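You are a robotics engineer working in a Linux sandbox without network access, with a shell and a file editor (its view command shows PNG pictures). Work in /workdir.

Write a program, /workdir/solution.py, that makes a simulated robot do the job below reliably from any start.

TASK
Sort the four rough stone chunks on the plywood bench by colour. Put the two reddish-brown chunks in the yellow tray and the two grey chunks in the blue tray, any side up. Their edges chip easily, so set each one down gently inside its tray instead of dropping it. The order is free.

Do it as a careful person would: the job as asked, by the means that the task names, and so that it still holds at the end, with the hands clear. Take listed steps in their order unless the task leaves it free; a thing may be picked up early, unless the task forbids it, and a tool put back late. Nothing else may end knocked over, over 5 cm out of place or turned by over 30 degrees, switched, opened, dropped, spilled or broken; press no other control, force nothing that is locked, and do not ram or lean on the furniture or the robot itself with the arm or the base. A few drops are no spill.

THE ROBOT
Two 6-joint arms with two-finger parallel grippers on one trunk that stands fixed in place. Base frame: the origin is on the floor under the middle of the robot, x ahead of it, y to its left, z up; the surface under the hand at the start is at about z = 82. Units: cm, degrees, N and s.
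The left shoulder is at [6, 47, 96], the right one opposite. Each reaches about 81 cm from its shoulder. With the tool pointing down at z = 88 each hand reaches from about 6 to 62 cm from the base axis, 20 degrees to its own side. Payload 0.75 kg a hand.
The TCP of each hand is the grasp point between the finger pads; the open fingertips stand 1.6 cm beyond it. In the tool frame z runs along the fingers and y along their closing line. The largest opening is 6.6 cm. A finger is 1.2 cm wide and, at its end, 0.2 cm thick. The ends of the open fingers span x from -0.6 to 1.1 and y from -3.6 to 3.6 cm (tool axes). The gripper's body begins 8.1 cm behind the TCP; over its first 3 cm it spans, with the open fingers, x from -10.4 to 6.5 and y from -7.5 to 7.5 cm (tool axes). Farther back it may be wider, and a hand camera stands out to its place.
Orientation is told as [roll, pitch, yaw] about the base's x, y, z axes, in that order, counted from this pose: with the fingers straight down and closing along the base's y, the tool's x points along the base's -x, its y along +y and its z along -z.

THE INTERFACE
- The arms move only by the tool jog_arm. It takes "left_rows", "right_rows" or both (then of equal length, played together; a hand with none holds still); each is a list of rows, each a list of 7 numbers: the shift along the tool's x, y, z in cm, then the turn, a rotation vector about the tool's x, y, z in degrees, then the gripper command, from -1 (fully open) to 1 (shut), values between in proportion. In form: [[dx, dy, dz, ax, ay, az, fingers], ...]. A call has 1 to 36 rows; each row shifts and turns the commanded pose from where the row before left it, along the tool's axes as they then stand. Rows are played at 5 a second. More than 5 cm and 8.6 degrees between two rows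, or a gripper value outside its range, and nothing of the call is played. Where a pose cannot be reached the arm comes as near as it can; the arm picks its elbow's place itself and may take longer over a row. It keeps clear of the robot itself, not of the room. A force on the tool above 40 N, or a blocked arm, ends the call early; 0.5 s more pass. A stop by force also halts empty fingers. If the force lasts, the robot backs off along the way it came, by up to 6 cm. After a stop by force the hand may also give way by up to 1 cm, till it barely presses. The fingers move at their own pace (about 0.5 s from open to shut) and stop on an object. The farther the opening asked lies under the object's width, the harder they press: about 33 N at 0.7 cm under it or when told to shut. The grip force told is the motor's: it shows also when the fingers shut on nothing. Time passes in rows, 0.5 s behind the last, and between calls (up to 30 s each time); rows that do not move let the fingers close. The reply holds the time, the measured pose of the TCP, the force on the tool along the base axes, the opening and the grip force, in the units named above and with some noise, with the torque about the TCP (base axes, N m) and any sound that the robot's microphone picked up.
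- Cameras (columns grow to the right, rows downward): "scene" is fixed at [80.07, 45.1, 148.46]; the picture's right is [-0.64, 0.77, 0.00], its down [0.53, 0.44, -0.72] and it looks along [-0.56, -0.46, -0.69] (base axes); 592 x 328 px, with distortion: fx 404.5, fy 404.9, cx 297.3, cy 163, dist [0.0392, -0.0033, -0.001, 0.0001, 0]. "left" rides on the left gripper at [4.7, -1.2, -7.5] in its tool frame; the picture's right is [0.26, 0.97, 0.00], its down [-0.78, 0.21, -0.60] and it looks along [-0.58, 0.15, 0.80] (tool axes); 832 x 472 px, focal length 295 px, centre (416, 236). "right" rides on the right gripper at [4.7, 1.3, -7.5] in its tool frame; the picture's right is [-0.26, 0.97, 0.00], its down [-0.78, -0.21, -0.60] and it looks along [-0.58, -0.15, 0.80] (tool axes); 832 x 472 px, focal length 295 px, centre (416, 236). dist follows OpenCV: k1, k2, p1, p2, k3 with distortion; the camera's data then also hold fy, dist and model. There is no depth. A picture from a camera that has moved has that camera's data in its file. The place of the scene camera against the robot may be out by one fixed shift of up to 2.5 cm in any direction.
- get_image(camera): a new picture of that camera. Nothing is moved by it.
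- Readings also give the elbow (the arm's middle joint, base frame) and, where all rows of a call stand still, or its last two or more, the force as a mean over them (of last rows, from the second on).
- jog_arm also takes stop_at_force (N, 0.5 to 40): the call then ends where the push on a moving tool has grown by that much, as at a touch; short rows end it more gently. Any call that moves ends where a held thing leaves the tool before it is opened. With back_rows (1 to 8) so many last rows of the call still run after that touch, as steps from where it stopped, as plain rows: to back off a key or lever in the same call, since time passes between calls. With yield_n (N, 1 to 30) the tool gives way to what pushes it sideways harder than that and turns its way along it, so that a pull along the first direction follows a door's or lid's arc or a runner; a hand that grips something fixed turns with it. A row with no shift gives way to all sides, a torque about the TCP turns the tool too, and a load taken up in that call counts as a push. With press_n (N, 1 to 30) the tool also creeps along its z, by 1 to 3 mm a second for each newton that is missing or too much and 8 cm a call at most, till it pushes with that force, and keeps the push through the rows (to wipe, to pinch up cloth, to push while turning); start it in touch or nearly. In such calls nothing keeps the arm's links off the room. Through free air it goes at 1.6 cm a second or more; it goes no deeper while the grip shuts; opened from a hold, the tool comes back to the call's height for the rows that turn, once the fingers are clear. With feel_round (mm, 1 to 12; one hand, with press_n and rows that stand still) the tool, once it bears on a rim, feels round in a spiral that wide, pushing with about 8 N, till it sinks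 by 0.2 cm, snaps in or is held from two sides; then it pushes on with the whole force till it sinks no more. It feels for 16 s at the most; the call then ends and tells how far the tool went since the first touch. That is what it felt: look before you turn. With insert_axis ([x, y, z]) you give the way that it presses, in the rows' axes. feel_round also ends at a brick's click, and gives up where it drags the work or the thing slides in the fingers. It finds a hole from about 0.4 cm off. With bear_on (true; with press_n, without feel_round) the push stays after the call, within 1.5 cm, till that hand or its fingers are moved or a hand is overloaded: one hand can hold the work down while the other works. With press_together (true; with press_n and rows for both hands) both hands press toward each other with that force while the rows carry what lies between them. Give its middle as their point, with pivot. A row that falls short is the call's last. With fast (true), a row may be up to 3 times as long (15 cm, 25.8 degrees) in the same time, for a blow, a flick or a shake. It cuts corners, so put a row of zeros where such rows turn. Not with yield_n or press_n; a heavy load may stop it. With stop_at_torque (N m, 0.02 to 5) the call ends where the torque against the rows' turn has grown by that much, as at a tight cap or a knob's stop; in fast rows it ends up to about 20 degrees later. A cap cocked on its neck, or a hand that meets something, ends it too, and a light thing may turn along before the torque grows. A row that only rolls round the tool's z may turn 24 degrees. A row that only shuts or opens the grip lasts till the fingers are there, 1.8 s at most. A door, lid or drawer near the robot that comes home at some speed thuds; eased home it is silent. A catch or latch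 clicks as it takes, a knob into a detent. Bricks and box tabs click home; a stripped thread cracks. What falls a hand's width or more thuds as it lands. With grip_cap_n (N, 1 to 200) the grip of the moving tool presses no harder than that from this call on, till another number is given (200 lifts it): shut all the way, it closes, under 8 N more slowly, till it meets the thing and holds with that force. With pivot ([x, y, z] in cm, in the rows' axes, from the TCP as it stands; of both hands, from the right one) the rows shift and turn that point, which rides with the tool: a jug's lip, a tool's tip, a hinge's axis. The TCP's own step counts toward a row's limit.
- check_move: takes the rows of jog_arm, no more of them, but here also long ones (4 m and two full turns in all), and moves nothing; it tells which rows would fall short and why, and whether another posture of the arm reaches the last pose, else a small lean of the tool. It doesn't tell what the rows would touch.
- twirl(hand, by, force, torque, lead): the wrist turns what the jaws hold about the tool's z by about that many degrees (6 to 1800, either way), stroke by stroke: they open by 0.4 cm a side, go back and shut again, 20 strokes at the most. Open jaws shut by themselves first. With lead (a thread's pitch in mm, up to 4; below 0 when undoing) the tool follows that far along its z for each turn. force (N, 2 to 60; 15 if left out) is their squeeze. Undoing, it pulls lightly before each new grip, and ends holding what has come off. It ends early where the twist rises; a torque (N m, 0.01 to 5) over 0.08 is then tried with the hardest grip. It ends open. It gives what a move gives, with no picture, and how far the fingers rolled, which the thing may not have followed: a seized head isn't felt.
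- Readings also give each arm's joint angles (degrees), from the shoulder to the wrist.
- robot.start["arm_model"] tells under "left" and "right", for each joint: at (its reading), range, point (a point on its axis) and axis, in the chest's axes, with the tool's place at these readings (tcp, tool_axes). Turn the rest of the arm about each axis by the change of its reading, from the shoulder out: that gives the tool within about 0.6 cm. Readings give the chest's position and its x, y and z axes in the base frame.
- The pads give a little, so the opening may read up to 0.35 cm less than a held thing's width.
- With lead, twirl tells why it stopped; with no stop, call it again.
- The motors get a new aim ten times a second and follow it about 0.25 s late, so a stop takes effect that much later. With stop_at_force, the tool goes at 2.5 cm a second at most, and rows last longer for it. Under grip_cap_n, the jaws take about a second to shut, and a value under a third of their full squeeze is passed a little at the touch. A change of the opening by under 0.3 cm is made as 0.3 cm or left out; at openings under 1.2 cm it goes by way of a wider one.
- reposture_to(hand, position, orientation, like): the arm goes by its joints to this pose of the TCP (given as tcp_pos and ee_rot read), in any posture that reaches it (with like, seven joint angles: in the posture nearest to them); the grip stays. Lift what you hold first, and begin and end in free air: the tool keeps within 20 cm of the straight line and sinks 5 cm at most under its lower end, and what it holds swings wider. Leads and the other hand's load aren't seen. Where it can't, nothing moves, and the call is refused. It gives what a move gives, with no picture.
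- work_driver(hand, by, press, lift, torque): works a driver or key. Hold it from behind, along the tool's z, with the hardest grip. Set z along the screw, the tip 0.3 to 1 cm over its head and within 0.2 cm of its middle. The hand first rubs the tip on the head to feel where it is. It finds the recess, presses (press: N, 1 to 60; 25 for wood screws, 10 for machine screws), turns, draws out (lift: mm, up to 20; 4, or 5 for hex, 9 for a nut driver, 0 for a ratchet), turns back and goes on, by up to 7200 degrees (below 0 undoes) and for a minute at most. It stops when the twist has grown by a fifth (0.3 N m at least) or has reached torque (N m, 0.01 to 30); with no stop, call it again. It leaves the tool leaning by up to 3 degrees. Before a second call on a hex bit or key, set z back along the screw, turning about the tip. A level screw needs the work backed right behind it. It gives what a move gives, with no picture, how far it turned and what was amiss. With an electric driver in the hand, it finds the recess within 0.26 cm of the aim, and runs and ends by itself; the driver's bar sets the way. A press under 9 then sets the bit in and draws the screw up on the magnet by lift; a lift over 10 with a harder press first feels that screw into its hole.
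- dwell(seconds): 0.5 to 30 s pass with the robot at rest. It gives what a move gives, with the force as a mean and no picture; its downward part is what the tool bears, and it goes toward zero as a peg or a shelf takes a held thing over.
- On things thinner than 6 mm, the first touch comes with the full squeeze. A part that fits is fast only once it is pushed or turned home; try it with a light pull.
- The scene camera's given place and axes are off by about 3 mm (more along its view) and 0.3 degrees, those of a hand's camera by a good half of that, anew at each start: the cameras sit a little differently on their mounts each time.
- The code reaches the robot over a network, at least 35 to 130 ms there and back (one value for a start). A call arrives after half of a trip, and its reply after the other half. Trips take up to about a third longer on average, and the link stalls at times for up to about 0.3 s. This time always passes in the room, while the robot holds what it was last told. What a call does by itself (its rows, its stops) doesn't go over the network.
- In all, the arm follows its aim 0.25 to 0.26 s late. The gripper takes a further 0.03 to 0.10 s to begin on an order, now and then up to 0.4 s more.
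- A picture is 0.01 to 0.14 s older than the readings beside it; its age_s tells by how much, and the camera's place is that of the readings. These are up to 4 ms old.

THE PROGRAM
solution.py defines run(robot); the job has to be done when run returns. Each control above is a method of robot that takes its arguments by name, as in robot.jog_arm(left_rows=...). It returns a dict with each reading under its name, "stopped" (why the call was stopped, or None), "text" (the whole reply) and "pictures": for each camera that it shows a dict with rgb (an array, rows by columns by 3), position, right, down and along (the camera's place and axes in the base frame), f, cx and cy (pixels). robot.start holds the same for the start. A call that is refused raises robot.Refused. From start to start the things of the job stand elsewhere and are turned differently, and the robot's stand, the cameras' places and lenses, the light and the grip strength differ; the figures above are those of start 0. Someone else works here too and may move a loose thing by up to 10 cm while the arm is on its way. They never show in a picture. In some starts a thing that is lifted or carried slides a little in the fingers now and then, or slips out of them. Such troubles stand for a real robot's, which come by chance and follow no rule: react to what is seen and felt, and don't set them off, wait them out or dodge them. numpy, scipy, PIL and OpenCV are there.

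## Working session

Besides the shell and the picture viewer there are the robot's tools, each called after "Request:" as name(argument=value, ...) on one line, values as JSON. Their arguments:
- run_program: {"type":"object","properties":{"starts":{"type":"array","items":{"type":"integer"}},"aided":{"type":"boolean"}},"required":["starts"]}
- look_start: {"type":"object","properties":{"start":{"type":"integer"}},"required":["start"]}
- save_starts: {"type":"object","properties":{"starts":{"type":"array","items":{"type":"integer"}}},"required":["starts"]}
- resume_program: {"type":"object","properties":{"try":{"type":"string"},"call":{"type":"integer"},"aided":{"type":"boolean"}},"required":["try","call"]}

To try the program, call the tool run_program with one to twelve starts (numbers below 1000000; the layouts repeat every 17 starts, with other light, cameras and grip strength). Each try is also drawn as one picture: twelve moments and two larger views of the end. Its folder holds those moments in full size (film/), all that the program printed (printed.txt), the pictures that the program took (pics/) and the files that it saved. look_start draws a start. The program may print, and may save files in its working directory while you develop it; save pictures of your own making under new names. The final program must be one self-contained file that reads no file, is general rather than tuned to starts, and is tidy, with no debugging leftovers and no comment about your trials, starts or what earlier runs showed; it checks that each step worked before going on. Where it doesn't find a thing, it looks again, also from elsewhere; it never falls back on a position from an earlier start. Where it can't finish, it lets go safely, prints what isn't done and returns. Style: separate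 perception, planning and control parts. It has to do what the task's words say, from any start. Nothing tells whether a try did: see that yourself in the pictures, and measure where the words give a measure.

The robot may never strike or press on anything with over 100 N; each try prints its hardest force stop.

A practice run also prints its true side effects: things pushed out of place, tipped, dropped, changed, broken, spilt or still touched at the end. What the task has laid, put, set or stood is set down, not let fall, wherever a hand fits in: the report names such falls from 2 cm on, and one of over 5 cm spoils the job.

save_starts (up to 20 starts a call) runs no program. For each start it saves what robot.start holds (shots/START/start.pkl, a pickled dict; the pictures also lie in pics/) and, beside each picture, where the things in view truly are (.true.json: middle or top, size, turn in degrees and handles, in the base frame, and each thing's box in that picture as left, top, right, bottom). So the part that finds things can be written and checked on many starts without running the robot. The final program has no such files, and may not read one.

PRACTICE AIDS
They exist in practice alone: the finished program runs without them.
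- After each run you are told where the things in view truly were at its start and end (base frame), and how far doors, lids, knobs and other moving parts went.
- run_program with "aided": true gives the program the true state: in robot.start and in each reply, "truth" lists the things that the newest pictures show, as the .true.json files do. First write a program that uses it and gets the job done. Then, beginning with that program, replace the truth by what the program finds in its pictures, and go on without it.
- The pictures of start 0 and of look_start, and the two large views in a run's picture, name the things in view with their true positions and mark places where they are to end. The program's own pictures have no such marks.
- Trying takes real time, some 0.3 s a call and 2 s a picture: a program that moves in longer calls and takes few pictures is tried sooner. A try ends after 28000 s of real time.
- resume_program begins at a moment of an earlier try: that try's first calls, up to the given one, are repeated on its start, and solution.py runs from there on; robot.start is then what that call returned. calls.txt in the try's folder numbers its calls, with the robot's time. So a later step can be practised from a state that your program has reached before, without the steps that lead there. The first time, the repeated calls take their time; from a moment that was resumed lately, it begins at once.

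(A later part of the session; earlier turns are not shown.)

View /tmp/m.png

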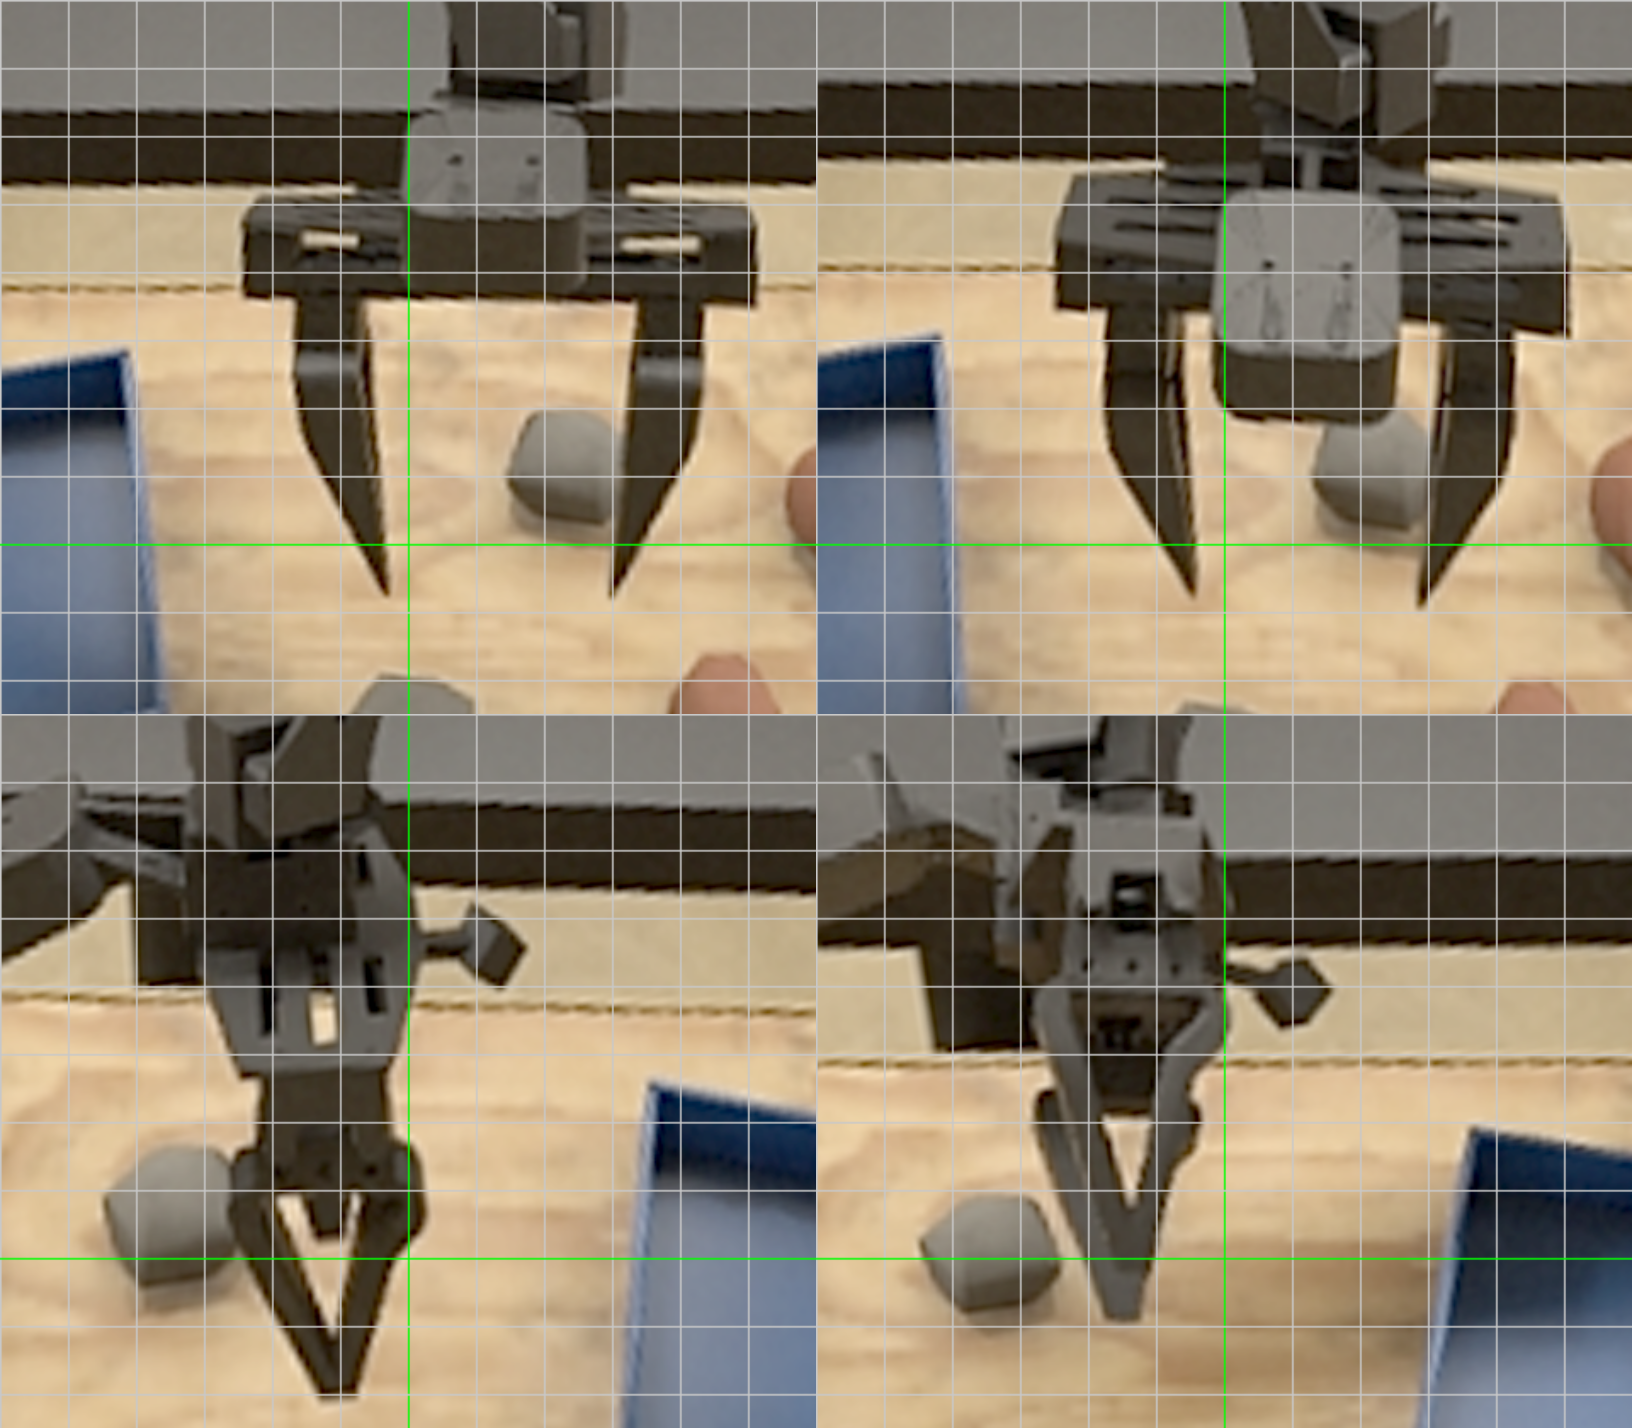

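View /tmp/m2.png

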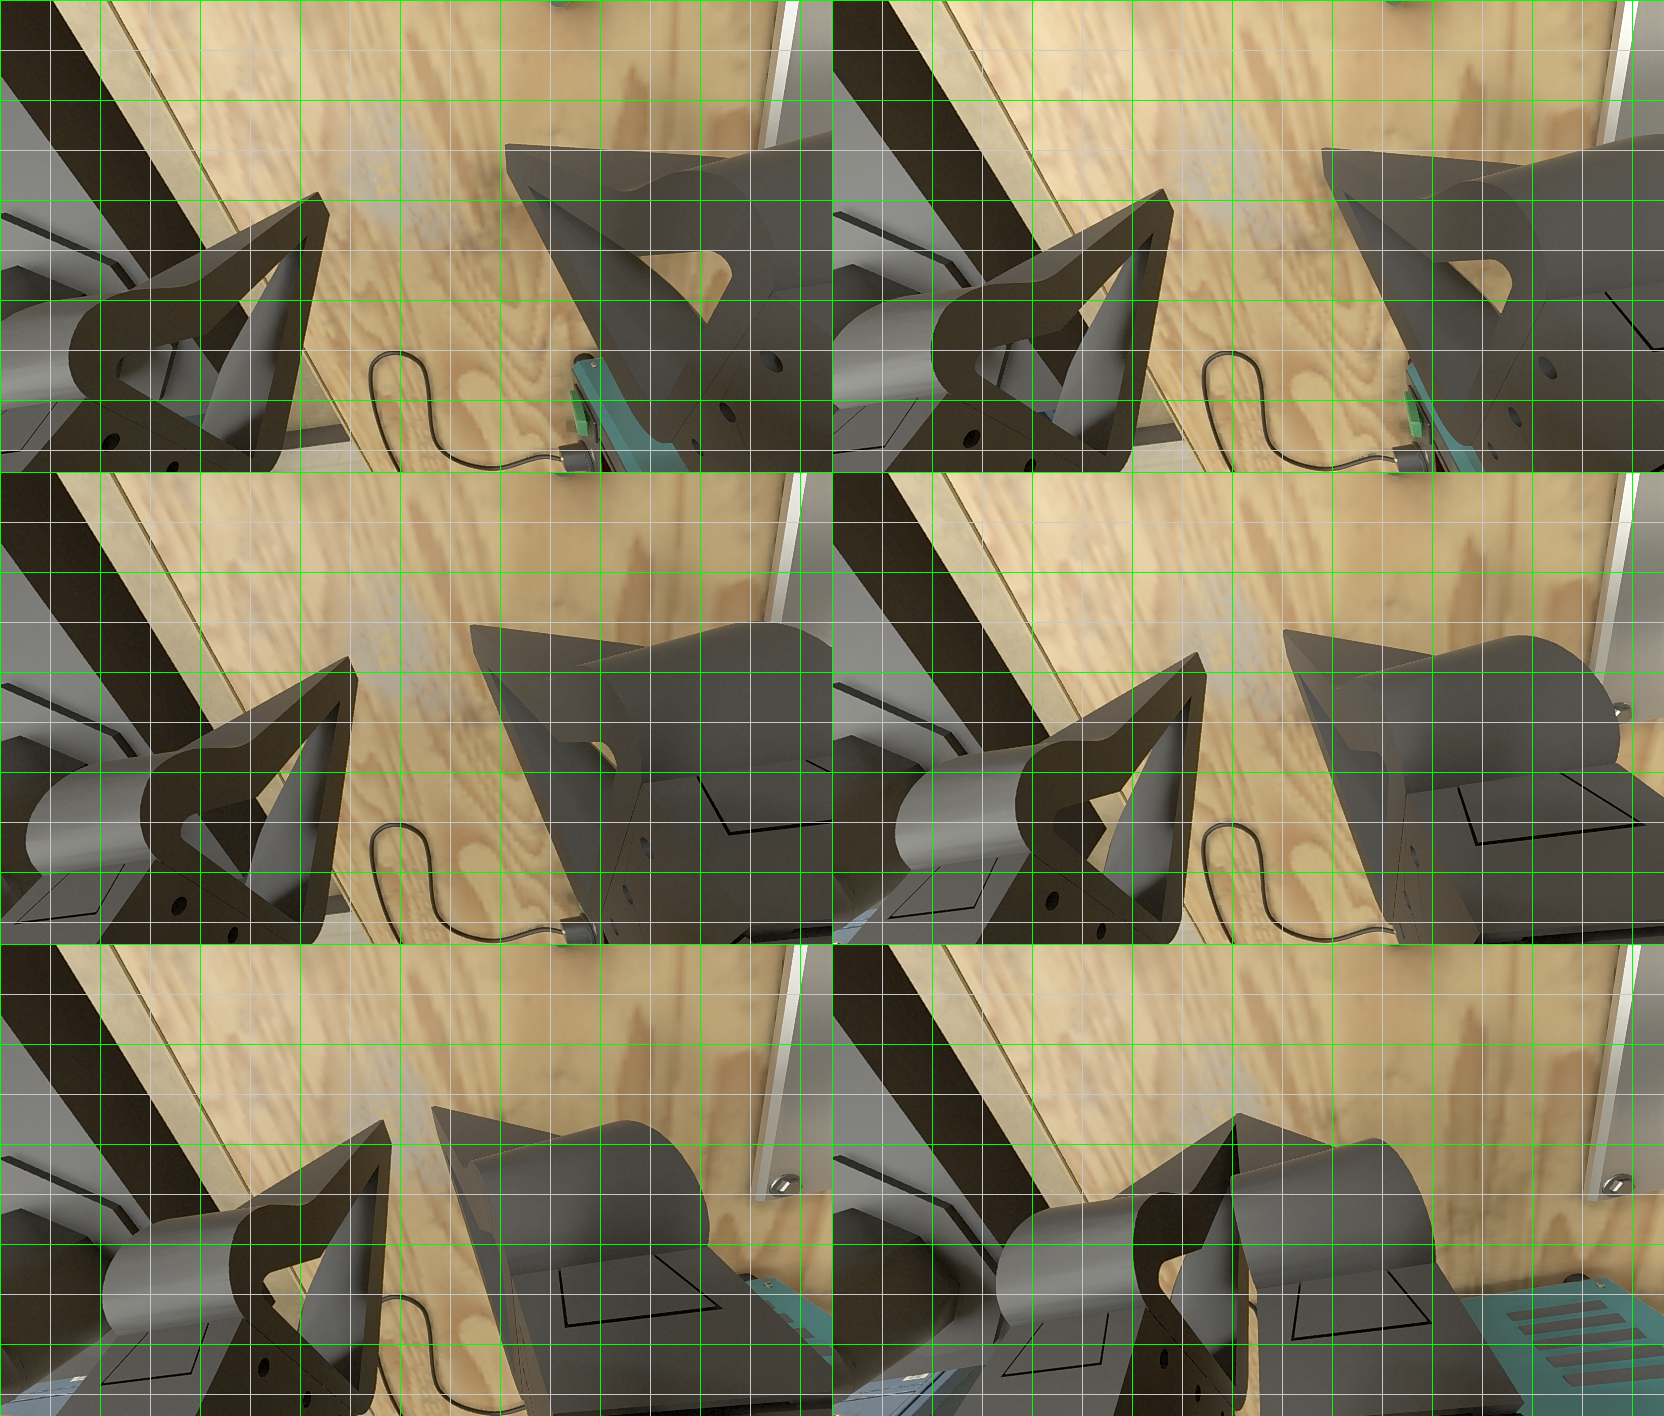

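```bash
mkdir -p /workdir/src; cd /workdir/src; cat > p0_head.py <<'E'
"""Sort the stone chunks by colour: reddish-brown to the yellow tray, grey to the blue tray.

Perception  finds chunks, trays and clutter in the scene and hand pictures.
Planning    chooses the arm, the grasp and the place where a chunk is set down.
Control     moves the arms, feels for touch and checks every step.

Lengths are in cm, angles in degrees, places in the base frame unless told otherwise.
"""
import itertools
from dataclasses import dataclass

import cv2
import numpy as np
from scipy.optimize import least_squares
from scipy.spatial import cKDTree
from scipy.spatial.transform import Rotation

TRAY_FOR = {"red": "yellow", "grey": "blue"}
CHUNKS_PER_TRAY = 2

BENCH_Z = 82.0
WORK_AREA = ((24.0, 68.0), (-58.0, 58.0))      # x and y ranges that are searched
CHUNK_HEIGHT = 3.1
CHUNK_RADIUS = 2.7
TRAY_SIZE = np.array([15.0, 11.0, 4.0])
TRAY_WALL = 0.4

MAX_GAP = 6.6
TIP_Z = 1.6                                    # fingertips beyond the TCP
PAD = np.array([0.2, 0.0, 0.0])                # middle of the pads, tool frame
# Cuts through a finger from its tip up: tool z, x from, x to, and inner and outer
# face measured outward from half the gap.
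FINGER = np.array([[1.6, -0.25, 0.85, 0.0, 0.2],
                   [-0.4, -1.0, 1.4, 0.15, 1.25],
                   [-2.7, -1.9, 2.0, 0.35, 2.4],
                   [-3.9, -2.3, 2.6, 0.45, 2.6],
                   [-5.2, -2.4, 2.6, 0.55, 2.7],
                   [-8.1, -1.9, 1.9, 0.8, 2.7]])


def turn(axis, degrees):
    return Rotation.from_euler(axis, degrees, degrees=True).as_matrix()


def direction(degrees):
    return np.array([np.cos(np.radians(degrees)), np.sin(np.radians(degrees))])


def finger_corners(gap, side):
    """Corners of one finger's cuts in the tool frame, [cut, corner, xyz]; side is +1 or -1."""
    return np.array([[[x, side * (gap / 2 + y), z] for x, y in
                      ((x0, inner), (x1, inner), (x1, outer), (x0, outer))]
                     for z, x0, x1, inner, outer in FINGER])


def along_polygon(corners, spacing):
    """Points no farther than spacing apart round a closed polygon."""
    return np.vstack([np.linspace(a, b, int(np.linalg.norm(b - a) / spacing) + 1, endpoint=False)
                      for a, b in zip(corners, np.roll(corners, -1, axis=0))])

E
cat > p1_perc.py <<'E'

# ======================================================================= perception

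@dataclass
class Chunk:
    colour: str
    centre: np.ndarray       # x, y
    outline: np.ndarray      # convex polygon seen from above
    pixel: np.ndarray        # its middle in the picture
    whole: bool              # not cut off by a finger or by the picture's edge
    score: float


@dataclass
class Tray:
    colour: str
    centre: np.ndarray       # x, y
    yaw: float               # of the long side

    def local(self, points):
        return (points - self.centre) @ turn("z", self.yaw)[:2, :2]

    def corners(self, inset=0.0):
        signs = np.array([[1, 1], [-1, 1], [-1, -1], [1, -1]])
        return self.centre + signs * (TRAY_SIZE[:2] / 2 - inset) @ turn("z", self.yaw)[:2, :2].T

    def depth_inside(self, points):
        """How far points lie inside the outer wall; below zero outside."""
        return np.min(TRAY_SIZE[:2] / 2 - np.abs(self.local(points)), axis=-1)


class Camera:
    """Where a picture was taken from, and its lens."""

    def __init__(self, position, axes, lens):
        self.position, self.axes, self.lens = position, axes, lens

    @classmethod
    def of(cls, picture):
        axes = np.array([picture[key] for key in ("right", "down", "along")], float).T
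        matrix = np.array([[picture["f"], 0, picture["cx"] - 0.5],
                           [0, picture.get("fy", picture["f"]), picture["cy"] - 0.5], [0, 0, 1]])
        distortion = np.array(picture.get("dist", np.zeros(5)), float)
        return cls(np.array(picture["position"], float), axes, (matrix, distortion))

    def moved(self, rotation, pivot, shift=0.0):
        position = pivot + rotation @ (self.position - pivot) + shift
        return Camera(position, rotation @ self.axes, self.lens)

    def project(self, points):
        matrix, (k1, k2, *_) = self.lens
        local = (points - self.position) @ self.axes
        flat = local[..., :2] / np.maximum(local[..., 2:], 0.2)
        r2 = np.minimum(np.sum(flat ** 2, axis=-1, keepdims=True), 2.0)
        return flat * (1 + k1 * r2 + k2 * r2 ** 2) * np.diag(matrix)[:2] + matrix[:2, 2]

    def on_plane(self, pixels, z):
        """The x, y where the sight lines through these pixels meet the height z."""
        flat = cv2.undistortPoints(np.asarray(pixels, float).reshape(-1, 1, 2), *self.lens)[:, 0]
        rays = np.c_[flat, np.ones(len(flat))] @ self.axes.T
        reach = (z - self.position[2]) / np.minimum(rays[:, 2:], -0.02)
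        return (self.position[:2] + reach * rays[:, :2]).reshape(np.shape(pixels))


def log_colour(rgb, blur):
    """Per pixel: log of red over green, log of blue over green, log of green."""
    red, green, blue = cv2.split(np.log(cv2.GaussianBlur(rgb.astype(np.float32), (0, 0), blur) + 4))
    return cv2.merge([red - green, blue - green, green])


def bench_grid(spacing):
    xs, ys = (np.arange(low, high, spacing) for low, high in WORK_AREA)
    return np.array(list(itertools.product(xs, ys, [BENCH_Z])))


def sample(image, pixels):
    """The image's values at those of the pixels that lie in it, and which these are."""
    column, row = np.round(pixels).astype(int).T
    inside = (column >= 0) & (column < image.shape[1]) & (row >= 0) & (row < image.shape[0])
    return image[row[inside], column[inside]], inside


def wood_tint(picture):
    """The plywood's colour in this camera: the commonest warm tint on the bench."""
    points = bench_grid(0.5)
    points = points[points[:, 0] > 36]
    colours, _ = sample(log_colour(picture["rgb"], 1.5), Camera.of(picture).project(points))
    colours = colours[colours[:, 2] > np.percentile(colours[:, 2], 90) - 0.7, :2]
    colours = colours[(colours[:, 0] > 0.1) & (colours[:, 1] < -0.05) & (colours[:, 1] > -0.9)]
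    tint = np.median(colours, axis=0)
    for _ in range(3):
        tint = np.median(colours[np.linalg.norm(colours - tint, axis=1) < 0.2], axis=0)
    return tint


def disc(radius):
    return cv2.getStructuringElement(cv2.MORPH_ELLIPSE, (2 * radius + 1, 2 * radius + 1))


def outer_contours(mask):
    contours, _ = cv2.findContours(mask.astype(np.uint8), cv2.RETR_CCOMP, cv2.CHAIN_APPROX_NONE)
    return [c[:, 0] for c in contours if cv2.contourArea(c, oriented=True) < -15]


def polygon_centre(polygon):
    moments = cv2.moments(polygon.astype(np.float32))
    return np.array([moments["m10"], moments["m01"]]) / moments["m00"]


class View:
    """One picture, with its colours told relative to the plywood's."""

    def __init__(self, picture, tint, hand=None):
        """hand is the TCP's place, its axes and the gap, if the camera rides on a hand."""
        self.camera = Camera.of(picture)
        self.pivot = hand[0] if hand else self.camera.position
        self.grain = 2 if hand else 1
        colour = log_colour(picture["rgb"], 0.7 * self.grain)
        self.red, self.blue = colour[..., 0] - tint[0], colour[..., 1] - tint[1]
        self.woody = (np.abs(self.red + 0.4 * self.blue) < 0.09) & (np.abs(self.blue) < 0.3)
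        self.light = colour[..., 2] - np.percentile(colour[..., 2], 85)
        self.hidden = np.zeros(self.red.shape, np.uint8)
        if hand:
            self._hide_fingers(*hand)
        self.unsure = cv2.dilate(self.hidden, disc(4))
        self.unsure[:3], self.unsure[-3:], self.unsure[:, :3], self.unsure[:, -3:] = 1, 1, 1, 1

    def _hide_fingers(self, tcp, axes, gap):
        for side in (1, -1):
            cuts = self.camera.project(tcp + finger_corners(gap, side) @ axes.T)
            for pair in zip(cuts, cuts[1:]):
                cv2.fillConvexPoly(self.hidden, cv2.convexHull(np.vstack(pair).astype(np.int32)), 1)
        fringe = cv2.dilate(self.hidden, disc(14)) > 0
        self.hidden = cv2.erode(self.hidden, disc(8)) | (fringe & (self.light < -1.3))

    def tray_mask(self, colour):
        if colour == "yellow":
            return (self.blue + 0.5 * self.red < -0.25) & (self.light > -2.2)
        return (self.red < -0.3) & (self.blue > 0.42) & (self.blue + self.red > -0.05)

    def chunk_likeness(self, colour):
        """A map that is near zero on wood and about 0.25 on a chunk of this colour."""
        if colour == "red":
            likeness = self.red + 0.4 * np.minimum(self.blue, 0.15) - np.maximum(self.blue - 0.35, 0)
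        else:
            likeness = 0.35 * self.blue - 0.7 * self.red
            likeness -= 3 * np.maximum(-0.29 - self.red, 0) + 3 * np.maximum(self.red + 0.03, 0) * (likeness > 0)
            likeness -= 0.5 * np.maximum(-1.5 - self.light, 0)
        return np.where(self.hidden > 0, 0, np.clip(likeness, -0.1, 0.45)).astype(np.float32)

    def chunks(self, camera=None):
        """Sharp-edged convex patches of a chunk's size and colour."""
        camera = camera or self.camera
        found = []
        for colour in TRAY_FOR:
            likeness = self.chunk_likeness(colour)
            for level in np.arange(0.06, 0.3, 0.025):
                mask = cv2.morphologyEx((likeness > level).astype(np.uint8), cv2.MORPH_OPEN, disc(self.grain))
                for contour in outer_contours(mask):
                    found.append(self._as_chunk(colour, contour, likeness, camera))
        kept = []
        for chunk in sorted(filter(None, found), key=lambda c: -c.score):
            if all(np.linalg.norm(chunk.centre - other.centre) > 2.5 for other in kept):
                kept.append(chunk)
        return kept

    def _as_chunk(self, colour, contour, likeness, camera):
        z = BENCH_Z + CHUNK_HEIGHT / 2
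        hull = cv2.convexHull(contour)[:, 0]
        outline = camera.on_plane(hull, z)
        centre = polygon_centre(outline)
        if not all(low < value < high for value, (low, high) in zip(centre, WORK_AREA)):
            return None
        # An oblique view stretches the outline along the line of sight.
        sight = (centre - camera.position[:2]) / (camera.position[2] - z)
        stretch = np.sqrt(1 + 0.4 * sight @ sight)
        outline = outline - np.outer((outline - centre) @ sight, sight) * (1 - 1 / stretch) / (sight @ sight + 1e-9)
        area = cv2.contourArea(outline.astype(np.float32))
        solidity = cv2.contourArea(contour) / cv2.contourArea(hull)
        short, long = sorted(cv2.minAreaRect(outline.astype(np.float32))[1])
        whole = self.unsure[contour[:, 1], contour[:, 0]].mean() < 0.04
        if not (5 < area < 26 and solidity > 0.8 and short > 1.8 and long < 7.2):
            return None
        middle = polygon_centre(hull)
        outward = (contour - middle) / np.linalg.norm(contour - middle, axis=1, keepdims=True).clip(1)
        step = 1.5 * self.grain * outward
        inner, outer = (cv2.remap(likeness, (contour + s)[None].astype(np.float32), None, cv2.INTER_LINEAR)[0]
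                        for s in (-step, step))
        edge = np.mean(np.clip(inner - outer, -0.1, 0.2))
        chunk = Chunk(colour, centre, outline, camera.project(np.append(centre, z)), whole, edge * solidity ** 4)
        body = np.vstack([middle + k * (contour - middle) for k in (0.2, 0.45, 0.7)])
        chunk.dbg = dict(area=area, sol=solidity, short=short, long=long, edge=edge,
                         col=[np.median(sample(m, body)[0]) for m in (self.red, self.blue, self.light)],
                         sd=[np.std(sample(m, body)[0]) for m in (self.red, self.blue, self.light)],
                         ring=np.mean(sample(self.woody, middle + 1.35 * (contour - middle))[0]))
        return chunk
E
cd ..; cat > lib.py <<'E'
import glob,types,sys,numpy as np
np.set_printoptions(precision=2,suppress=True,linewidth=220)
def load():
    src=''.join(open(f).read() for f in sorted(glob.glob('/workdir/src/p*.py')))
    m=types.ModuleType('S');sys.modules['S']=m
    open('/tmp/S.py','w').write(src)
    exec(compile(src,'/tmp/S.py','exec'),m.__dict__);return m
S=load()
R0=np.diag([-1.,1.,-1.])
def hand(r,h): return np.array(r[h+'_tcp_pos']),S.turn('xyz',r[h+'_ee_rot'])@R0,r[h+'_finger_gap']
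E
cat > t_scene.py <<'E'
from lib import *
import pickle,json,cv2,time
T=[];F=[];miss=0;t0=time.time()
for i in range(77):
    s=pickle.load(open(f'shots/{i}/start.pkl','rb'));p=s['pictures']['scene']
    th=[t for t in json.load(open(f'shots/{i}/pics/000_scene.true.json'))['things'] if t['name']=='rock sample']
    v=S.View(p,S.wood_tint(p));cs=v.chunks();hit=0
    for c in cs:
        d=c.dbg;row=[i,c.colour=='red',*c.centre,c.score,d['area'],d['sol'],d['short'],d['long'],*d['col'],*d['sd'],d['ring']]
        ok=any(t['box'][0]<c.pixel[0]<t['box'][2] and t['box'][1]<c.pixel[1]<t['box'][3] for t in th)
        (T if ok else F).append(row);hit+=ok
    if hit!=4: print('start',i,'hits',hit)
print(time.time()-t0)
T=np.array(T);F=np.array(F);np.set_printoptions(precision=3)
print('i red x y score area sol short long r b l sdr sdb sdl ring')
for k in (0,1):
    print(np.percentile(T[T[:,1]==k],[0,2,50,98,100],axis=0))
    f=F[F[:,1]==k];print(len(f));print(f[np.argsort(-f[:,4])][:22])
pickle.dump((T,F),open('/tmp/TF.pkl','wb'))
E
python3 t_scene.py
```

```text
start 0 hits 5
start 44 hits 3
4.52938985824585
i red x y score area sol short long r b l sdr sdb sdl ring
[[  0.      0.     32.631 -19.678   0.067   8.353   0.905   2.873   3.555  -0.215   0.18   -1.102   0.004   0.005   0.049   0.828]
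 [  1.04    0.     33.307 -18.415   0.089  10.053   0.919   3.044   3.611  -0.209   0.198  -0.895   0.005   0.006   0.063   0.89 ]
 [ 38.      0.     41.86   -1.683   0.135  13.127   0.969   3.729   4.312  -0.18    0.322  -0.509   0.011   0.014   0.126   1.   ]
 [ 74.96    0.     57.071   7.667   0.166  15.861   0.987   4.272   4.869  -0.131   0.397  -0.222   0.023   0.043   0.209   1.   ]
 [ 76.      0.     58.081   9.45    0.17   18.155   0.993   4.738   5.018  -0.117   0.413  -0.182   0.027   0.052   0.283   1.   ]]
214
[[ 27.      0.     67.503  19.821   0.174  10.736   0.977   3.128   5.264  -0.216   0.42   -0.725   0.009   0.012   0.172   0.711]
 [  1.      0.     62.913  14.307   0.159  10.587   0.961   3.307   4.655  -0.221   0.426  -0.753   0.011   0.015   0.163   0.65 ]
 [ 28.      0.     55.348   1.388   0.158  25.066   0.97    4.007   7.088  -0.264   0.485   0.249   0.02    0.032   0.147   1.   ]
 [ 38.      0.     66.389  13.561   0.156  10.063   0.967   3.145   4.695  -0.229   0.439  -0.912   0.014   0.023   0.15    0.886]
 [  4.      0.     64.267  15.487   0.15    8.085   0.951   2.656   4.134  -0.234   0.423  -0.931   0.013   0.016   0.209   0.75 ]
 [ 18.      0.     57.001  41.091   0.146   5.127   0.934   2.08    3.139  -0.178   0.297  -0.382   0.023   0.032   0.377   0.778]
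 [ 18.      0.     56.766 -35.959   0.139   7.728   0.933   2.33    4.173  -0.283   0.209  -0.435   0.109   0.082   0.526   1.   ]
 [ 30.      0.     66.559 -20.288   0.137  12.179   0.925   2.837   5.835  -0.206   0.359  -1.269   0.031   0.043   0.205   0.585]
 [ 67.      0.     66.963  22.066   0.134   6.152   0.917   2.4     3.374  -0.22    0.416  -0.989   0.033   0.054   0.376   0.   ]
 [ 19.      0.     29.593  13.916   0.134   8.015   0.946   3.476   3.533  -0.238   0.439  -0.658   0.011   0.023   0.144   0.947]
 [ 24.      0.     30.751  54.025   0.132  12.818   0.94    2.713   5.326  -0.258   0.423   0.372   0.02    0.033   0.062   1.   ]
 [  6.      0.     64.823  46.896   0.129   6.299   0.91    2.148   3.471  -0.172   0.286  -0.415   0.013   0.017   0.441   0.783]
 [ 65.      0.     57.178  42.747   0.127   5.646   0.947   2.035   3.397  -0.175   0.298  -0.246   0.028   0.035   0.373   0.75 ]
 [ 75.      0.     67.664  17.695   0.126   5.197   0.915   2.23    3.305  -0.211   0.396  -0.93    0.028   0.058   0.376   0.   ]
 [ 56.      0.     57.71   28.406   0.125   5.836   0.927   2.038   3.561  -0.178   0.282  -0.314   0.015   0.025   0.352   0.902]
 [ 17.      0.     56.616  45.623   0.124   5.077   0.937   1.959   3.436  -0.183   0.291  -0.26    0.017   0.032   0.431   0.889]
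 [ 64.      0.     66.346 -38.061   0.123  13.721   0.949   3.507   6.978  -0.156   0.27   -0.447   0.016   0.028   0.215   1.   ]
 [ 42.      0.     30.606  16.84    0.123   7.88    0.939   3.44    3.567  -0.239   0.432  -0.78    0.007   0.011   0.136   0.938]
 [ 24.      0.     30.216 -11.884   0.122  22.225   0.955   5.778   6.103  -0.21    0.381  -0.538   0.005   0.005   0.03    0.949]
 [ 16.      0.     57.672  35.248   0.122   6.172   0.938   1.858   4.46   -0.231   0.389   0.058   0.04    0.061   0.426   1.   ]
 [ 21.      0.     57.017 -42.495   0.121   6.757   0.941   2.211   3.606  -0.232   0.242  -0.19    0.046   0.124   0.485   1.   ]
 [ 57.      0.     61.889  39.672   0.119   6.369   0.929   2.746   3.221  -0.169   0.274  -0.312   0.04    0.056   0.541   0.884]]
[[ 0.     1.    32.391 -8.991  0.021  5.804  0.852  2.168  3.558  0.062 -0.132 -1.287  0.012  0.011  0.048  0.864]
 [ 1.     1.    32.539 -7.448  0.149 13.654  0.947  3.445  4.457  0.213 -0.049 -1.114  0.013  0.014  0.101  0.888]
 [38.     1.    44.573  9.301  0.173 16.224  0.973  4.108  4.931  0.255  0.105 -0.772  0.04   0.072  0.238  1.   ]
 [74.92   1.    55.396 27.465  0.185 19.06   0.991  4.641  5.552  0.322  0.202 -0.388  0.081  0.167  0.404  1.   ]
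 [76.     1.    58.219 29.577  0.193 20.326  0.994  4.749  6.893  0.372  0.211 -0.32   0.099  0.195  0.421  1.   ]]
60
[[ 30.      1.     49.722  38.365   0.176   6.104   0.969   2.582   3.02    0.756   0.059  -2.119   0.256   0.108   0.303   0.773]
 [ 10.      1.     65.023  40.257   0.169   5.003   0.969   2.146   2.956   0.67    0.054  -2.045   0.231   0.159   0.201   0.739]
 [ 11.      1.     55.342  31.604   0.168   5.297   0.957   2.577   2.739   0.488   0.032  -1.717   0.189   0.138   0.407   0.773]
 [ 24.      1.     57.049  32.138   0.162   5.32    0.957   2.551   2.584   0.54   -0.081  -1.85    0.211   0.205   0.201   1.   ]
 [ 23.      1.     64.749  44.933   0.156   6.551   0.971   2.588   3.253   0.512   0.124  -1.645   0.218   0.117   0.249   0.929]
 [ 26.      1.     54.721  38.854   0.154   6.224   0.942   2.532   3.313   0.748  -0.206  -2.109   0.226   0.169   0.227   0.821]
 [ 36.      1.     54.038  37.142   0.151   5.184   0.936   2.562   2.68    0.615  -0.001  -1.933   0.226   0.142   0.244   1.   ]
 [ 22.      1.     60.152  22.332   0.132   5.455   0.905   2.382   3.211   0.708  -0.125  -1.908   0.188   0.139   0.186   0.643]
 [  7.      1.     56.458 -22.303   0.124   6.291   0.899   1.812   4.156   0.343   0.566  -1.591   0.036   0.128   0.129   0.805]
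 [ 57.      1.     67.286  53.478   0.124   6.108   0.967   1.87    4.771   0.313  -0.121  -0.45    0.132   0.339   0.512   1.   ]
 [ 33.      1.     59.374  36.16    0.113   7.754   0.876   2.292   4.233   0.763  -0.085  -2.056   0.194   0.095   0.223   0.846]
 [  7.      1.     57.412  33.591   0.103   9.928   0.865   3.057   4.388   0.608  -0.235  -1.901   0.242   0.175   0.348   0.882]
 [ 49.      1.     63.949  -4.034   0.103   7.69    0.977   1.903   4.525   0.083   0.072  -0.95    0.016   0.034   0.042   0.375]
 [  0.      1.     66.149   7.72    0.095   9.597   0.965   2.111   4.88    0.075   0.138  -0.781   0.012   0.018   0.027   0.053]
 [ 39.      1.     58.744  24.192   0.092   6.738   0.841   1.987   4.312   0.934  -0.108  -2.284   0.215   0.122   0.238   0.684]
 [ 57.      1.     63.732  44.181   0.091   8.557   0.84    2.732   4.303   0.84   -0.205  -2.114   0.282   0.131   0.291   0.706]
 [ 73.      1.     60.131 -31.613   0.09    5.919   0.867   2.078   3.42    0.215   0.405  -1.366   0.04    0.118   0.225   0.909]
 [ 47.      1.     53.824  39.462   0.086   6.084   0.836   2.166   3.683   0.701  -0.267  -1.882   0.197   0.161   0.229   0.417]
 [ 40.      1.     65.789  41.536   0.084   8.386   0.83    2.62    4.358   0.792  -0.222  -2.068   0.26    0.185   0.252   0.837]
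 [ 73.      1.     60.852  24.461   0.084   9.098   0.837   2.881   4.459   0.558  -0.199  -1.859   0.229   0.165   0.294   0.868]
 [ 56.      1.     59.504  25.791   0.078   9.78    0.817   2.773   4.613   0.752  -0.097  -2.085   0.279   0.13    0.213   0.839]
 [ 18.      1.     58.112  38.576   0.074   7.159   0.816   2.075   4.349   0.624  -0.161  -1.963   0.263   0.224   0.375   0.658]]
```

```bash
cd /workdir/src; cat > p2_tray.py <<'E'


def distance_outside(polygon, points):
    """Signed distance of points from a convex polygon; below zero inside."""
    edges = np.roll(polygon, -1, axis=0) - polygon
    normals = edges[:, ::-1] * [1, -1] / np.linalg.norm(edges, axis=1, keepdims=True).clip(1e-9)
    normals *= np.sign(np.sum((polygon - polygon.mean(axis=0)) * normals, axis=1, keepdims=True))
    return np.max(points @ normals.T - np.sum(polygon * normals, axis=1), axis=-1)


def convex_hull(points):
    return points[cv2.convexHull(points.astype(np.float32), returnPoints=False)[:, 0]]


def lean(angles):
    """The rotation by a rotation vector in degrees; z may be left out."""
    return Rotation.from_rotvec(np.append(angles, 0.0)[:3], degrees=True).as_matrix()


def tray_border(view, colour, near):
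    """Pixels on the true border of the tray-coloured patch, and the patch's middle on the bench."""
    mask = cv2.morphologyEx((view.tray_mask(colour) & (view.hidden == 0)).astype(np.uint8),
                            cv2.MORPH_OPEN, disc(view.grain))
    patches = []
    for contour in outer_contours(mask):
        outline = view.camera.on_plane(contour, BENCH_Z + TRAY_SIZE[2] / 2)
        area = cv2.contourArea(outline.astype(np.float32))
        if area > 3:
            middle = polygon_centre(outline)
            if in_work_area(middle) and (near is None or np.linalg.norm(middle - near) < 20):
                patches.append((area, middle, contour))
    if not patches:
        return None
    area, middle, _ = max(patches, key=lambda patch: patch[0])
    if area < 40:
        return None
    border = np.vstack([contour for _, other, contour in patches if np.linalg.norm(other - middle) < 11])
    border = border[distance_outside(convex_hull(border).astype(float), border) > -2.0 * view.grain]
    outward = border - border.mean(axis=0)
    beyond = border + 3 * view.grain * outward / np.linalg.norm(outward, axis=1, keepdims=True).clip(1)
    light, inside = sample(view.light, beyond)
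    border = border[inside][light > -2.0]
    border = border[view.unsure[border[:, 1], border[:, 0]] == 0]
    return (border[::len(border) // 250 + 1], middle) if len(border) > 30 else None


@dataclass
class TrayFit:
    tray: Tray
    camera: Camera           # as it must really stand to see the tray so
    tilt: np.ndarray         # its turn about x and y from where it was read
    agreement: float         # share of the border that lies on the fitted box
    doubt: float             # how loosely the border alone fixes the tray's place


def fit_tray(view, colour, expected=None, tilt=(0.0, 0.0), tilt_doubt=3.5):
    """Fit the tray's box to its silhouette, together with the camera's real tilt and height."""
    seen = tray_border(view, colour, expected and expected.centre)
    if seen is None:
        return None
    border, middle = seen
    rim = BENCH_Z + TRAY_SIZE[2]
    height = view.camera.position[2] - rim
    pixel = height / view.camera.lens[0][0, 0]

    def unpack(v):
        return Tray(colour, v[:2], v[2]), view.camera.moved(lean(v[3:5]), view.pivot, np.array([0, 0, v[5]]))

    def misfit(v):
        tray, camera = unpack(v)
        nadir, above = camera.position[:2], camera.position[2] - rim
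        foot = nadir + (tray.corners() - nadir) * above / (above + TRAY_SIZE[2])
        points = camera.on_plane(border, rim)
        slant = 1 + np.sum((points - nadir) ** 2, axis=1) / height ** 2
        return distance_outside(convex_hull(np.vstack([tray.corners(), foot])), points) / pixel / np.sqrt(slant)

    def residuals(v, start):
        off = misfit(v) / 1.5
        robust = np.sign(off) * np.sqrt(np.log1p(off ** 2))
        return np.r_[robust * np.sqrt(60 / len(off)), (v[3:5] - tilt) / tilt_doubt, v[5] / 0.6, (v[:2] - start[:2]) / 5]

    starts = [np.r_[middle, yaw, tilt, 0] for yaw in range(0, 180, 30)]
    if expected:
        starts.append(np.r_[expected.centre, expected.yaw, tilt, 0])
    best = min((least_squares(residuals, start, args=(start,), x_scale=[1, 1, 6, 3, 3, 1], diff_step=1e-4,
                              max_nfev=40, ftol=1e-4) for start in starts), key=lambda fit: fit.cost)
    spread = np.linalg.inv(best.jac.T @ best.jac + 1e-6 * np.eye(6))[:2, :2]
    return TrayFit(*unpack(best.x), best.x[3:5], np.mean(np.abs(misfit(best.x)) < 2.5),
                   np.sqrt(np.linalg.eigvalsh(spread)[-1]))


def in_work_area(point):
    return all(low < value < high for value, (low, high) in zip(point, WORK_AREA))
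E
cd ..; cat > t_tray.py <<'E'
from lib import *
import pickle,json,cv2,time,sys
for i in range(0,int(sys.argv[1])):
    s=pickle.load(open(f'shots/{i}/start.pkl','rb'))
    th=sorted([t for t in json.load(open(f'shots/{i}/pics/000_scene.true.json'))['things'] if t['name']=='parts tray'],key=lambda t:-t['centre'][1])
    o=str(i)
    for cam,cols in [('scene',(0,1)),('left',(0,)),('right',(1,))]:
        p=s['pictures'][cam];v=S.View(p,S.wood_tint(p),None if cam=='scene' else hand(s,cam))
        for k in cols:
            t=th[k];t0=time.time()
            f=S.fit_tray(v,['yellow','blue'][k],tilt_doubt=.3 if cam=='scene' else 3.5)
            if f is None: o+=' | None';continue
            o+=f" | {f.tray.centre-t['centre'][:2]} {(f.tray.yaw-t['yaw']+90)%180-90:.0f} a{f.agreement:.2f} d{f.doubt:.1f}"+('' if cam=='scene' else f" {f.tilt}")
    print(o,f'{time.time()-t0:.1f}')
E
python3 t_tray.py 34
```

```text
0 | [ 1.36 -0.23] 2 a0.92 d0.4 | [-0.62 -3.28] -1 a0.88 d0.5 | [0.78 0.18] 3 a0.98 d0.6 [-1.29 -0.84] | [ 1.39 -0.58] -4 a0.97 d0.3 [ 2.03 -1.07] 0.1
1 | [-1.78 -0.2 ] 0 a1.00 d0.5 | [-2.64 -2.82] 0 a0.89 d0.7 | [0.31 0.1 ] 2 a1.00 d0.6 [ 1.65 -1.73] | [ 1.17 -0.47] 0 a0.84 d0.6 [-2.55 -0.63] 0.1
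2 | [ 0.7  -1.45] -0 a0.73 d0.6 | [ 4.09 -5.38] -2 a0.94 d0.8 | [-0.45 -0.04] -4 a1.00 d0.5 [ 3.57 -1.71] | [-1.01 -3.19] 1 a0.94 d0.5 [-6.8   1.17] 0.1
3 | [-0.66 -0.41] 1 a0.90 d0.7 | [-3.48 -2.41] -3 a0.86 d0.9 | [0.03 1.17] 0 a0.99 d0.4 [ 2.41 -0.26] | [ 1.29 -0.35] 1 a0.99 d0.2 [-1.3 -5.3] 0.1
4 | [0.29 1.57] 0 a0.86 d0.5 | [-2.36 -3.01] 0 a0.99 d0.6 | [-0.88  0.26] 4 a1.00 d0.3 [ 2.   -0.15] | [ 3.26 -1.3 ] 2 a0.99 d0.6 [-1.55 -0.95] 0.1
5 | [-0.77 -1.05] -0 a0.95 d0.7 | [-3.23 -2.88] 6 a0.67 d1.1 | [1.13 0.59] -1 a1.00 d0.3 [0.87 1.43] | [ 0.13 -1.01] -1 a1.00 d0.5 [-0.14 -0.16] 0.1
6 | [1.84 0.57] -0 a0.77 d0.6 | [-0.33  1.18] -8 a0.58 d0.6 | [ 1.09 -0.02] -2 a1.00 d0.7 [ 0.39 -0.18] | [ 0.43 -1.32] -1 a0.83 d0.5 [-4.63 -3.1 ] 0.2
7 | [ 1.24 -1.03] -1 a0.62 d1.4 | [-0.41  0.59] -11 a0.53 d0.8 | [-0.27  0.74] 1 a1.00 d0.6 [ 1.43 -3.9 ] | [-0.17 -1.09] -1 a1.00 d0.4 [-3.94 -0.12] 0.1
8 | [-1.35 -1.51] -0 a1.00 d0.4 | [-2.26 -3.69] -1 a0.84 d0.6 | [ 1.39 -0.4 ] -4 a0.99 d0.4 [-2.4   2.52] | [3.5  0.25] 1 a0.96 d0.4 [ 0.14 -4.8 ] 0.1
9 | [0.45 2.05] 0 a0.98 d0.5 | [-1.18 -0.82] -2 a0.79 d0.6 | [-0.29  0.5 ] 0 a0.98 d0.7 [ 3.93 -0.67] | [ 3.11 -0.27] 3 a0.87 d0.5 [ 0.19 -1.88] 0.1
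10 | [ 0.56 -0.92] -1 a1.00 d0.7 | [ 0.61 -1.5 ] 6 a0.69 d0.5 | [ 1.08 -1.18] -2 a1.00 d0.4 [ 3.36 -2.22] | [ 1.59 -0.99] 4 a0.87 d0.4 [-3.9   1.29] 0.1
11 | [ 1.2  -0.03] 1 a0.95 d0.6 | [1.04 1.01] 0 a0.95 d0.4 | [0.69 1.4 ] -0 a0.97 d0.3 [-1.1  -0.04] | [ 3.42 -0.09] 2 a1.00 d0.7 [ 0.41 -3.85] 0.1
12 | [ 1.66 -1.37] -0 a0.99 d0.6 | [-1.59 -4.34] 3 a0.90 d0.9 | [0.32 1.07] 1 a1.00 d0.4 [-0.92 -1.38] | [ 0.77 -0.24] 3 a1.00 d0.5 [ 3.87 -0.7 ] 0.2
13 | [-0.36  2.8 ] 1 a0.99 d0.6 | [-0.7   1.93] 0 a0.82 d0.6 | [-0.87 -0.55] 3 a1.00 d1.0 [ 1.65 -0.46] | [ 2.79 -0.35] 2 a0.97 d0.6 [-0.98 -4.73] 0.1
14 | [-0.82 -1.33] 0 a0.98 d0.5 | [-2.02 -2.88] 3 a0.69 d0.8 | [-0.21  1.14] 4 a0.99 d0.7 [-0.21 -0.13] | [0.42 0.33] 0 a1.00 d0.4 [-5.02 -3.47] 0.2
15 | [ 0.75 -2.15] 0 a0.92 d0.7 | [-0.85 -0.69] 8 a0.62 d0.6 | [-0.51  0.56] 2 a1.00 d0.9 [-0.42  0.17] | [ 1.74 -1.26] -3 a0.93 d0.5 [-0.66 -2.14] 0.2
16 | [ 0.19 -1.19] -0 a0.99 d0.7 | [-2.01 -3.71] 0 a0.81 d1.0 | [-0.25  1.55] 1 a1.00 d0.5 [3.38 0.1 ] | [2.19 0.18] 2 a0.81 d0.3 [ 2.31 -0.06] 0.1
17 | [ 1.57 -0.91] 1 a0.83 d0.6 | [ 0.51 -1.12] -1 a0.90 d0.5 | [0.95 0.13] 3 a0.95 d1.1 [-1.03 -0.77] | [ 1.68 -1.2 ] -3 a1.00 d0.3 [ 1.7  -0.09] 0.1
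18 | [-2.08  1.25] 1 a1.00 d0.6 | [-3.02  0.6 ] 5 a0.65 d0.5 | [-0.22  0.33] 2 a1.00 d0.8 [ 2.02 -1.83] | [ 0.23 -0.34] -0 a1.00 d0.4 [-1.16  0.71] 0.1
19 | [ 0.14 -1.76] -0 a1.00 d0.5 | [-0.83 -4.39] -1 a0.99 d0.8 | [ 1.22 -0.53] -4 a0.99 d0.6 [ 2.72 -5.02] | [-0.14 -1.46] 1 a0.99 d0.3 [-3.35 -0.67] 0.1
20 | [-0.39  0.89] 3 a0.92 d0.5 | [-1.86 -0.82] 0 a0.96 d0.6 | [-0.63  0.25] 1 a1.00 d0.4 [0.53 1.5 ] | [ 1.38 -0.31] 0 a0.99 d0.3 [-0.93 -5.91] 0.1
21 | [-0.06 -0.73] 2 a0.99 d0.8 | [-1.78 -0.61] 10 a0.49 d0.8 | [-0.71 -0.19] 4 a0.99 d0.5 [ 0.68 -1.45] | [ 2.62 -0.33] 3 a1.00 d0.3 [-0.35 -0.22] 0.1
22 | [ 0.69 -1.27] -2 a0.81 d0.9 | [-1.25 -0.61] 12 a0.48 d0.6 | [1.2  0.75] -2 a1.00 d0.3 [1.01 1.43] | [ 0.58 -2.78] -1 a0.99 d0.7 [-1.95  0.48] 0.1
23 | [0.96 2.58] -0 a0.97 d0.7 | [-0.53  4.03] 1 a0.81 d0.4 | [0.24 0.6 ] -3 a1.00 d0.4 [0.77 1.18] | [ 0.08 -1.64] -1 a0.99 d0.3 [-5.25 -2.81] 0.1
24 | [1.37 0.22] -1 a1.00 d0.7 | [ 0.81 -0.48] 1 a0.69 d0.5 | [0.21 1.06] 1 a0.99 d0.5 [ 1.06 -4.99] | [-0.39 -1.69] -0 a0.99 d0.5 [-3.56 -0.17] 0.2
25 | [-1.38 -2.68] 1 a1.00 d0.3 | [-2.98 -7.94] -0 a0.84 d0.6 | [0.57 0.53] -5 a1.00 d0.5 [-2.89  3.25] | [5.23 1.77] -0 a0.98 d0.6 [ 2.8  -6.61] 0.1
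26 | [-0.57 -0.  ] -0 a0.95 d0.7 | [-0.8   0.78] -1 a0.62 d0.6 | [0.34 0.78] 0 a1.00 d0.6 [3.79 0.05] | [ 1.95 -0.11] 2 a0.99 d0.3 [ 1.16 -1.62] 0.1
27 | [-1.51  0.6 ] -2 a1.00 d0.6 | [-3.28 -2.41] -1 a0.81 d0.8 | [ 1.32 -1.82] -3 a1.00 d0.6 [ 4.03 -3.03] | [ 2.  -0.2] 3 a0.86 d0.3 [-2.07  0.69] 0.1
28 | [0.6  1.35] 0 a0.92 d0.5 | [-0.64  1.24] -0 a0.67 d0.8 | [0.36 1.1 ] -0 a0.99 d0.4 [-1.51  0.95] | [ 2.95 -0.03] 1 a0.85 d0.5 [ 1.51 -4.53] 0.1
29 | [-1.83  0.51] 1 a0.94 d0.5 | [-4.03 -3.16] 1 a0.94 d0.5 | [0.42 0.38] 0 a1.00 d0.2 [-0.66 -1.65] | [ 1.48 -1.09] 4 a0.90 d0.3 [1.83 0.82] 0.1
30 | [-2.7   2.33] 1 a1.00 d0.8 | [-2.4   1.01] 4 a0.75 d0.5 | [-0.39  0.78] 1 a1.00 d0.9 [ 1.45 -2.75] | [ 2.59 -0.26] 3 a0.95 d0.5 [-1.25 -4.17] 0.2
31 | [-0.62 -1.27] 0 a0.84 d0.5 | [-3.95 -3.71] -0 a0.95 d0.6 | [-0.12  1.11] 4 a1.00 d0.6 [-0.91  0.65] | [0.27 0.07] 1 a1.00 d0.5 [-5.53 -3.25] 0.1
32 | [-0.36 -1.06] -1 a1.00 d0.5 | [-2.38 -3.31] -7 a0.72 d0.8 | [-0.22  0.27] 2 a1.00 d0.9 [-0.91 -0.43] | [ 1.58 -0.67] -3 a0.94 d0.7 [ 0.41 -2.86] 0.1
33 | [ 0.26 -0.52] -2 a0.89 d0.7 | [-1.84 -0.75] -0 a0.66 d0.7 | [-0.61  1.3 ] 1 a1.00 d0.5 [2.49 0.77] | [ 2.01 -0.41] 2 a0.98 d0.3 [ 1.09 -0.66] 0.1
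```

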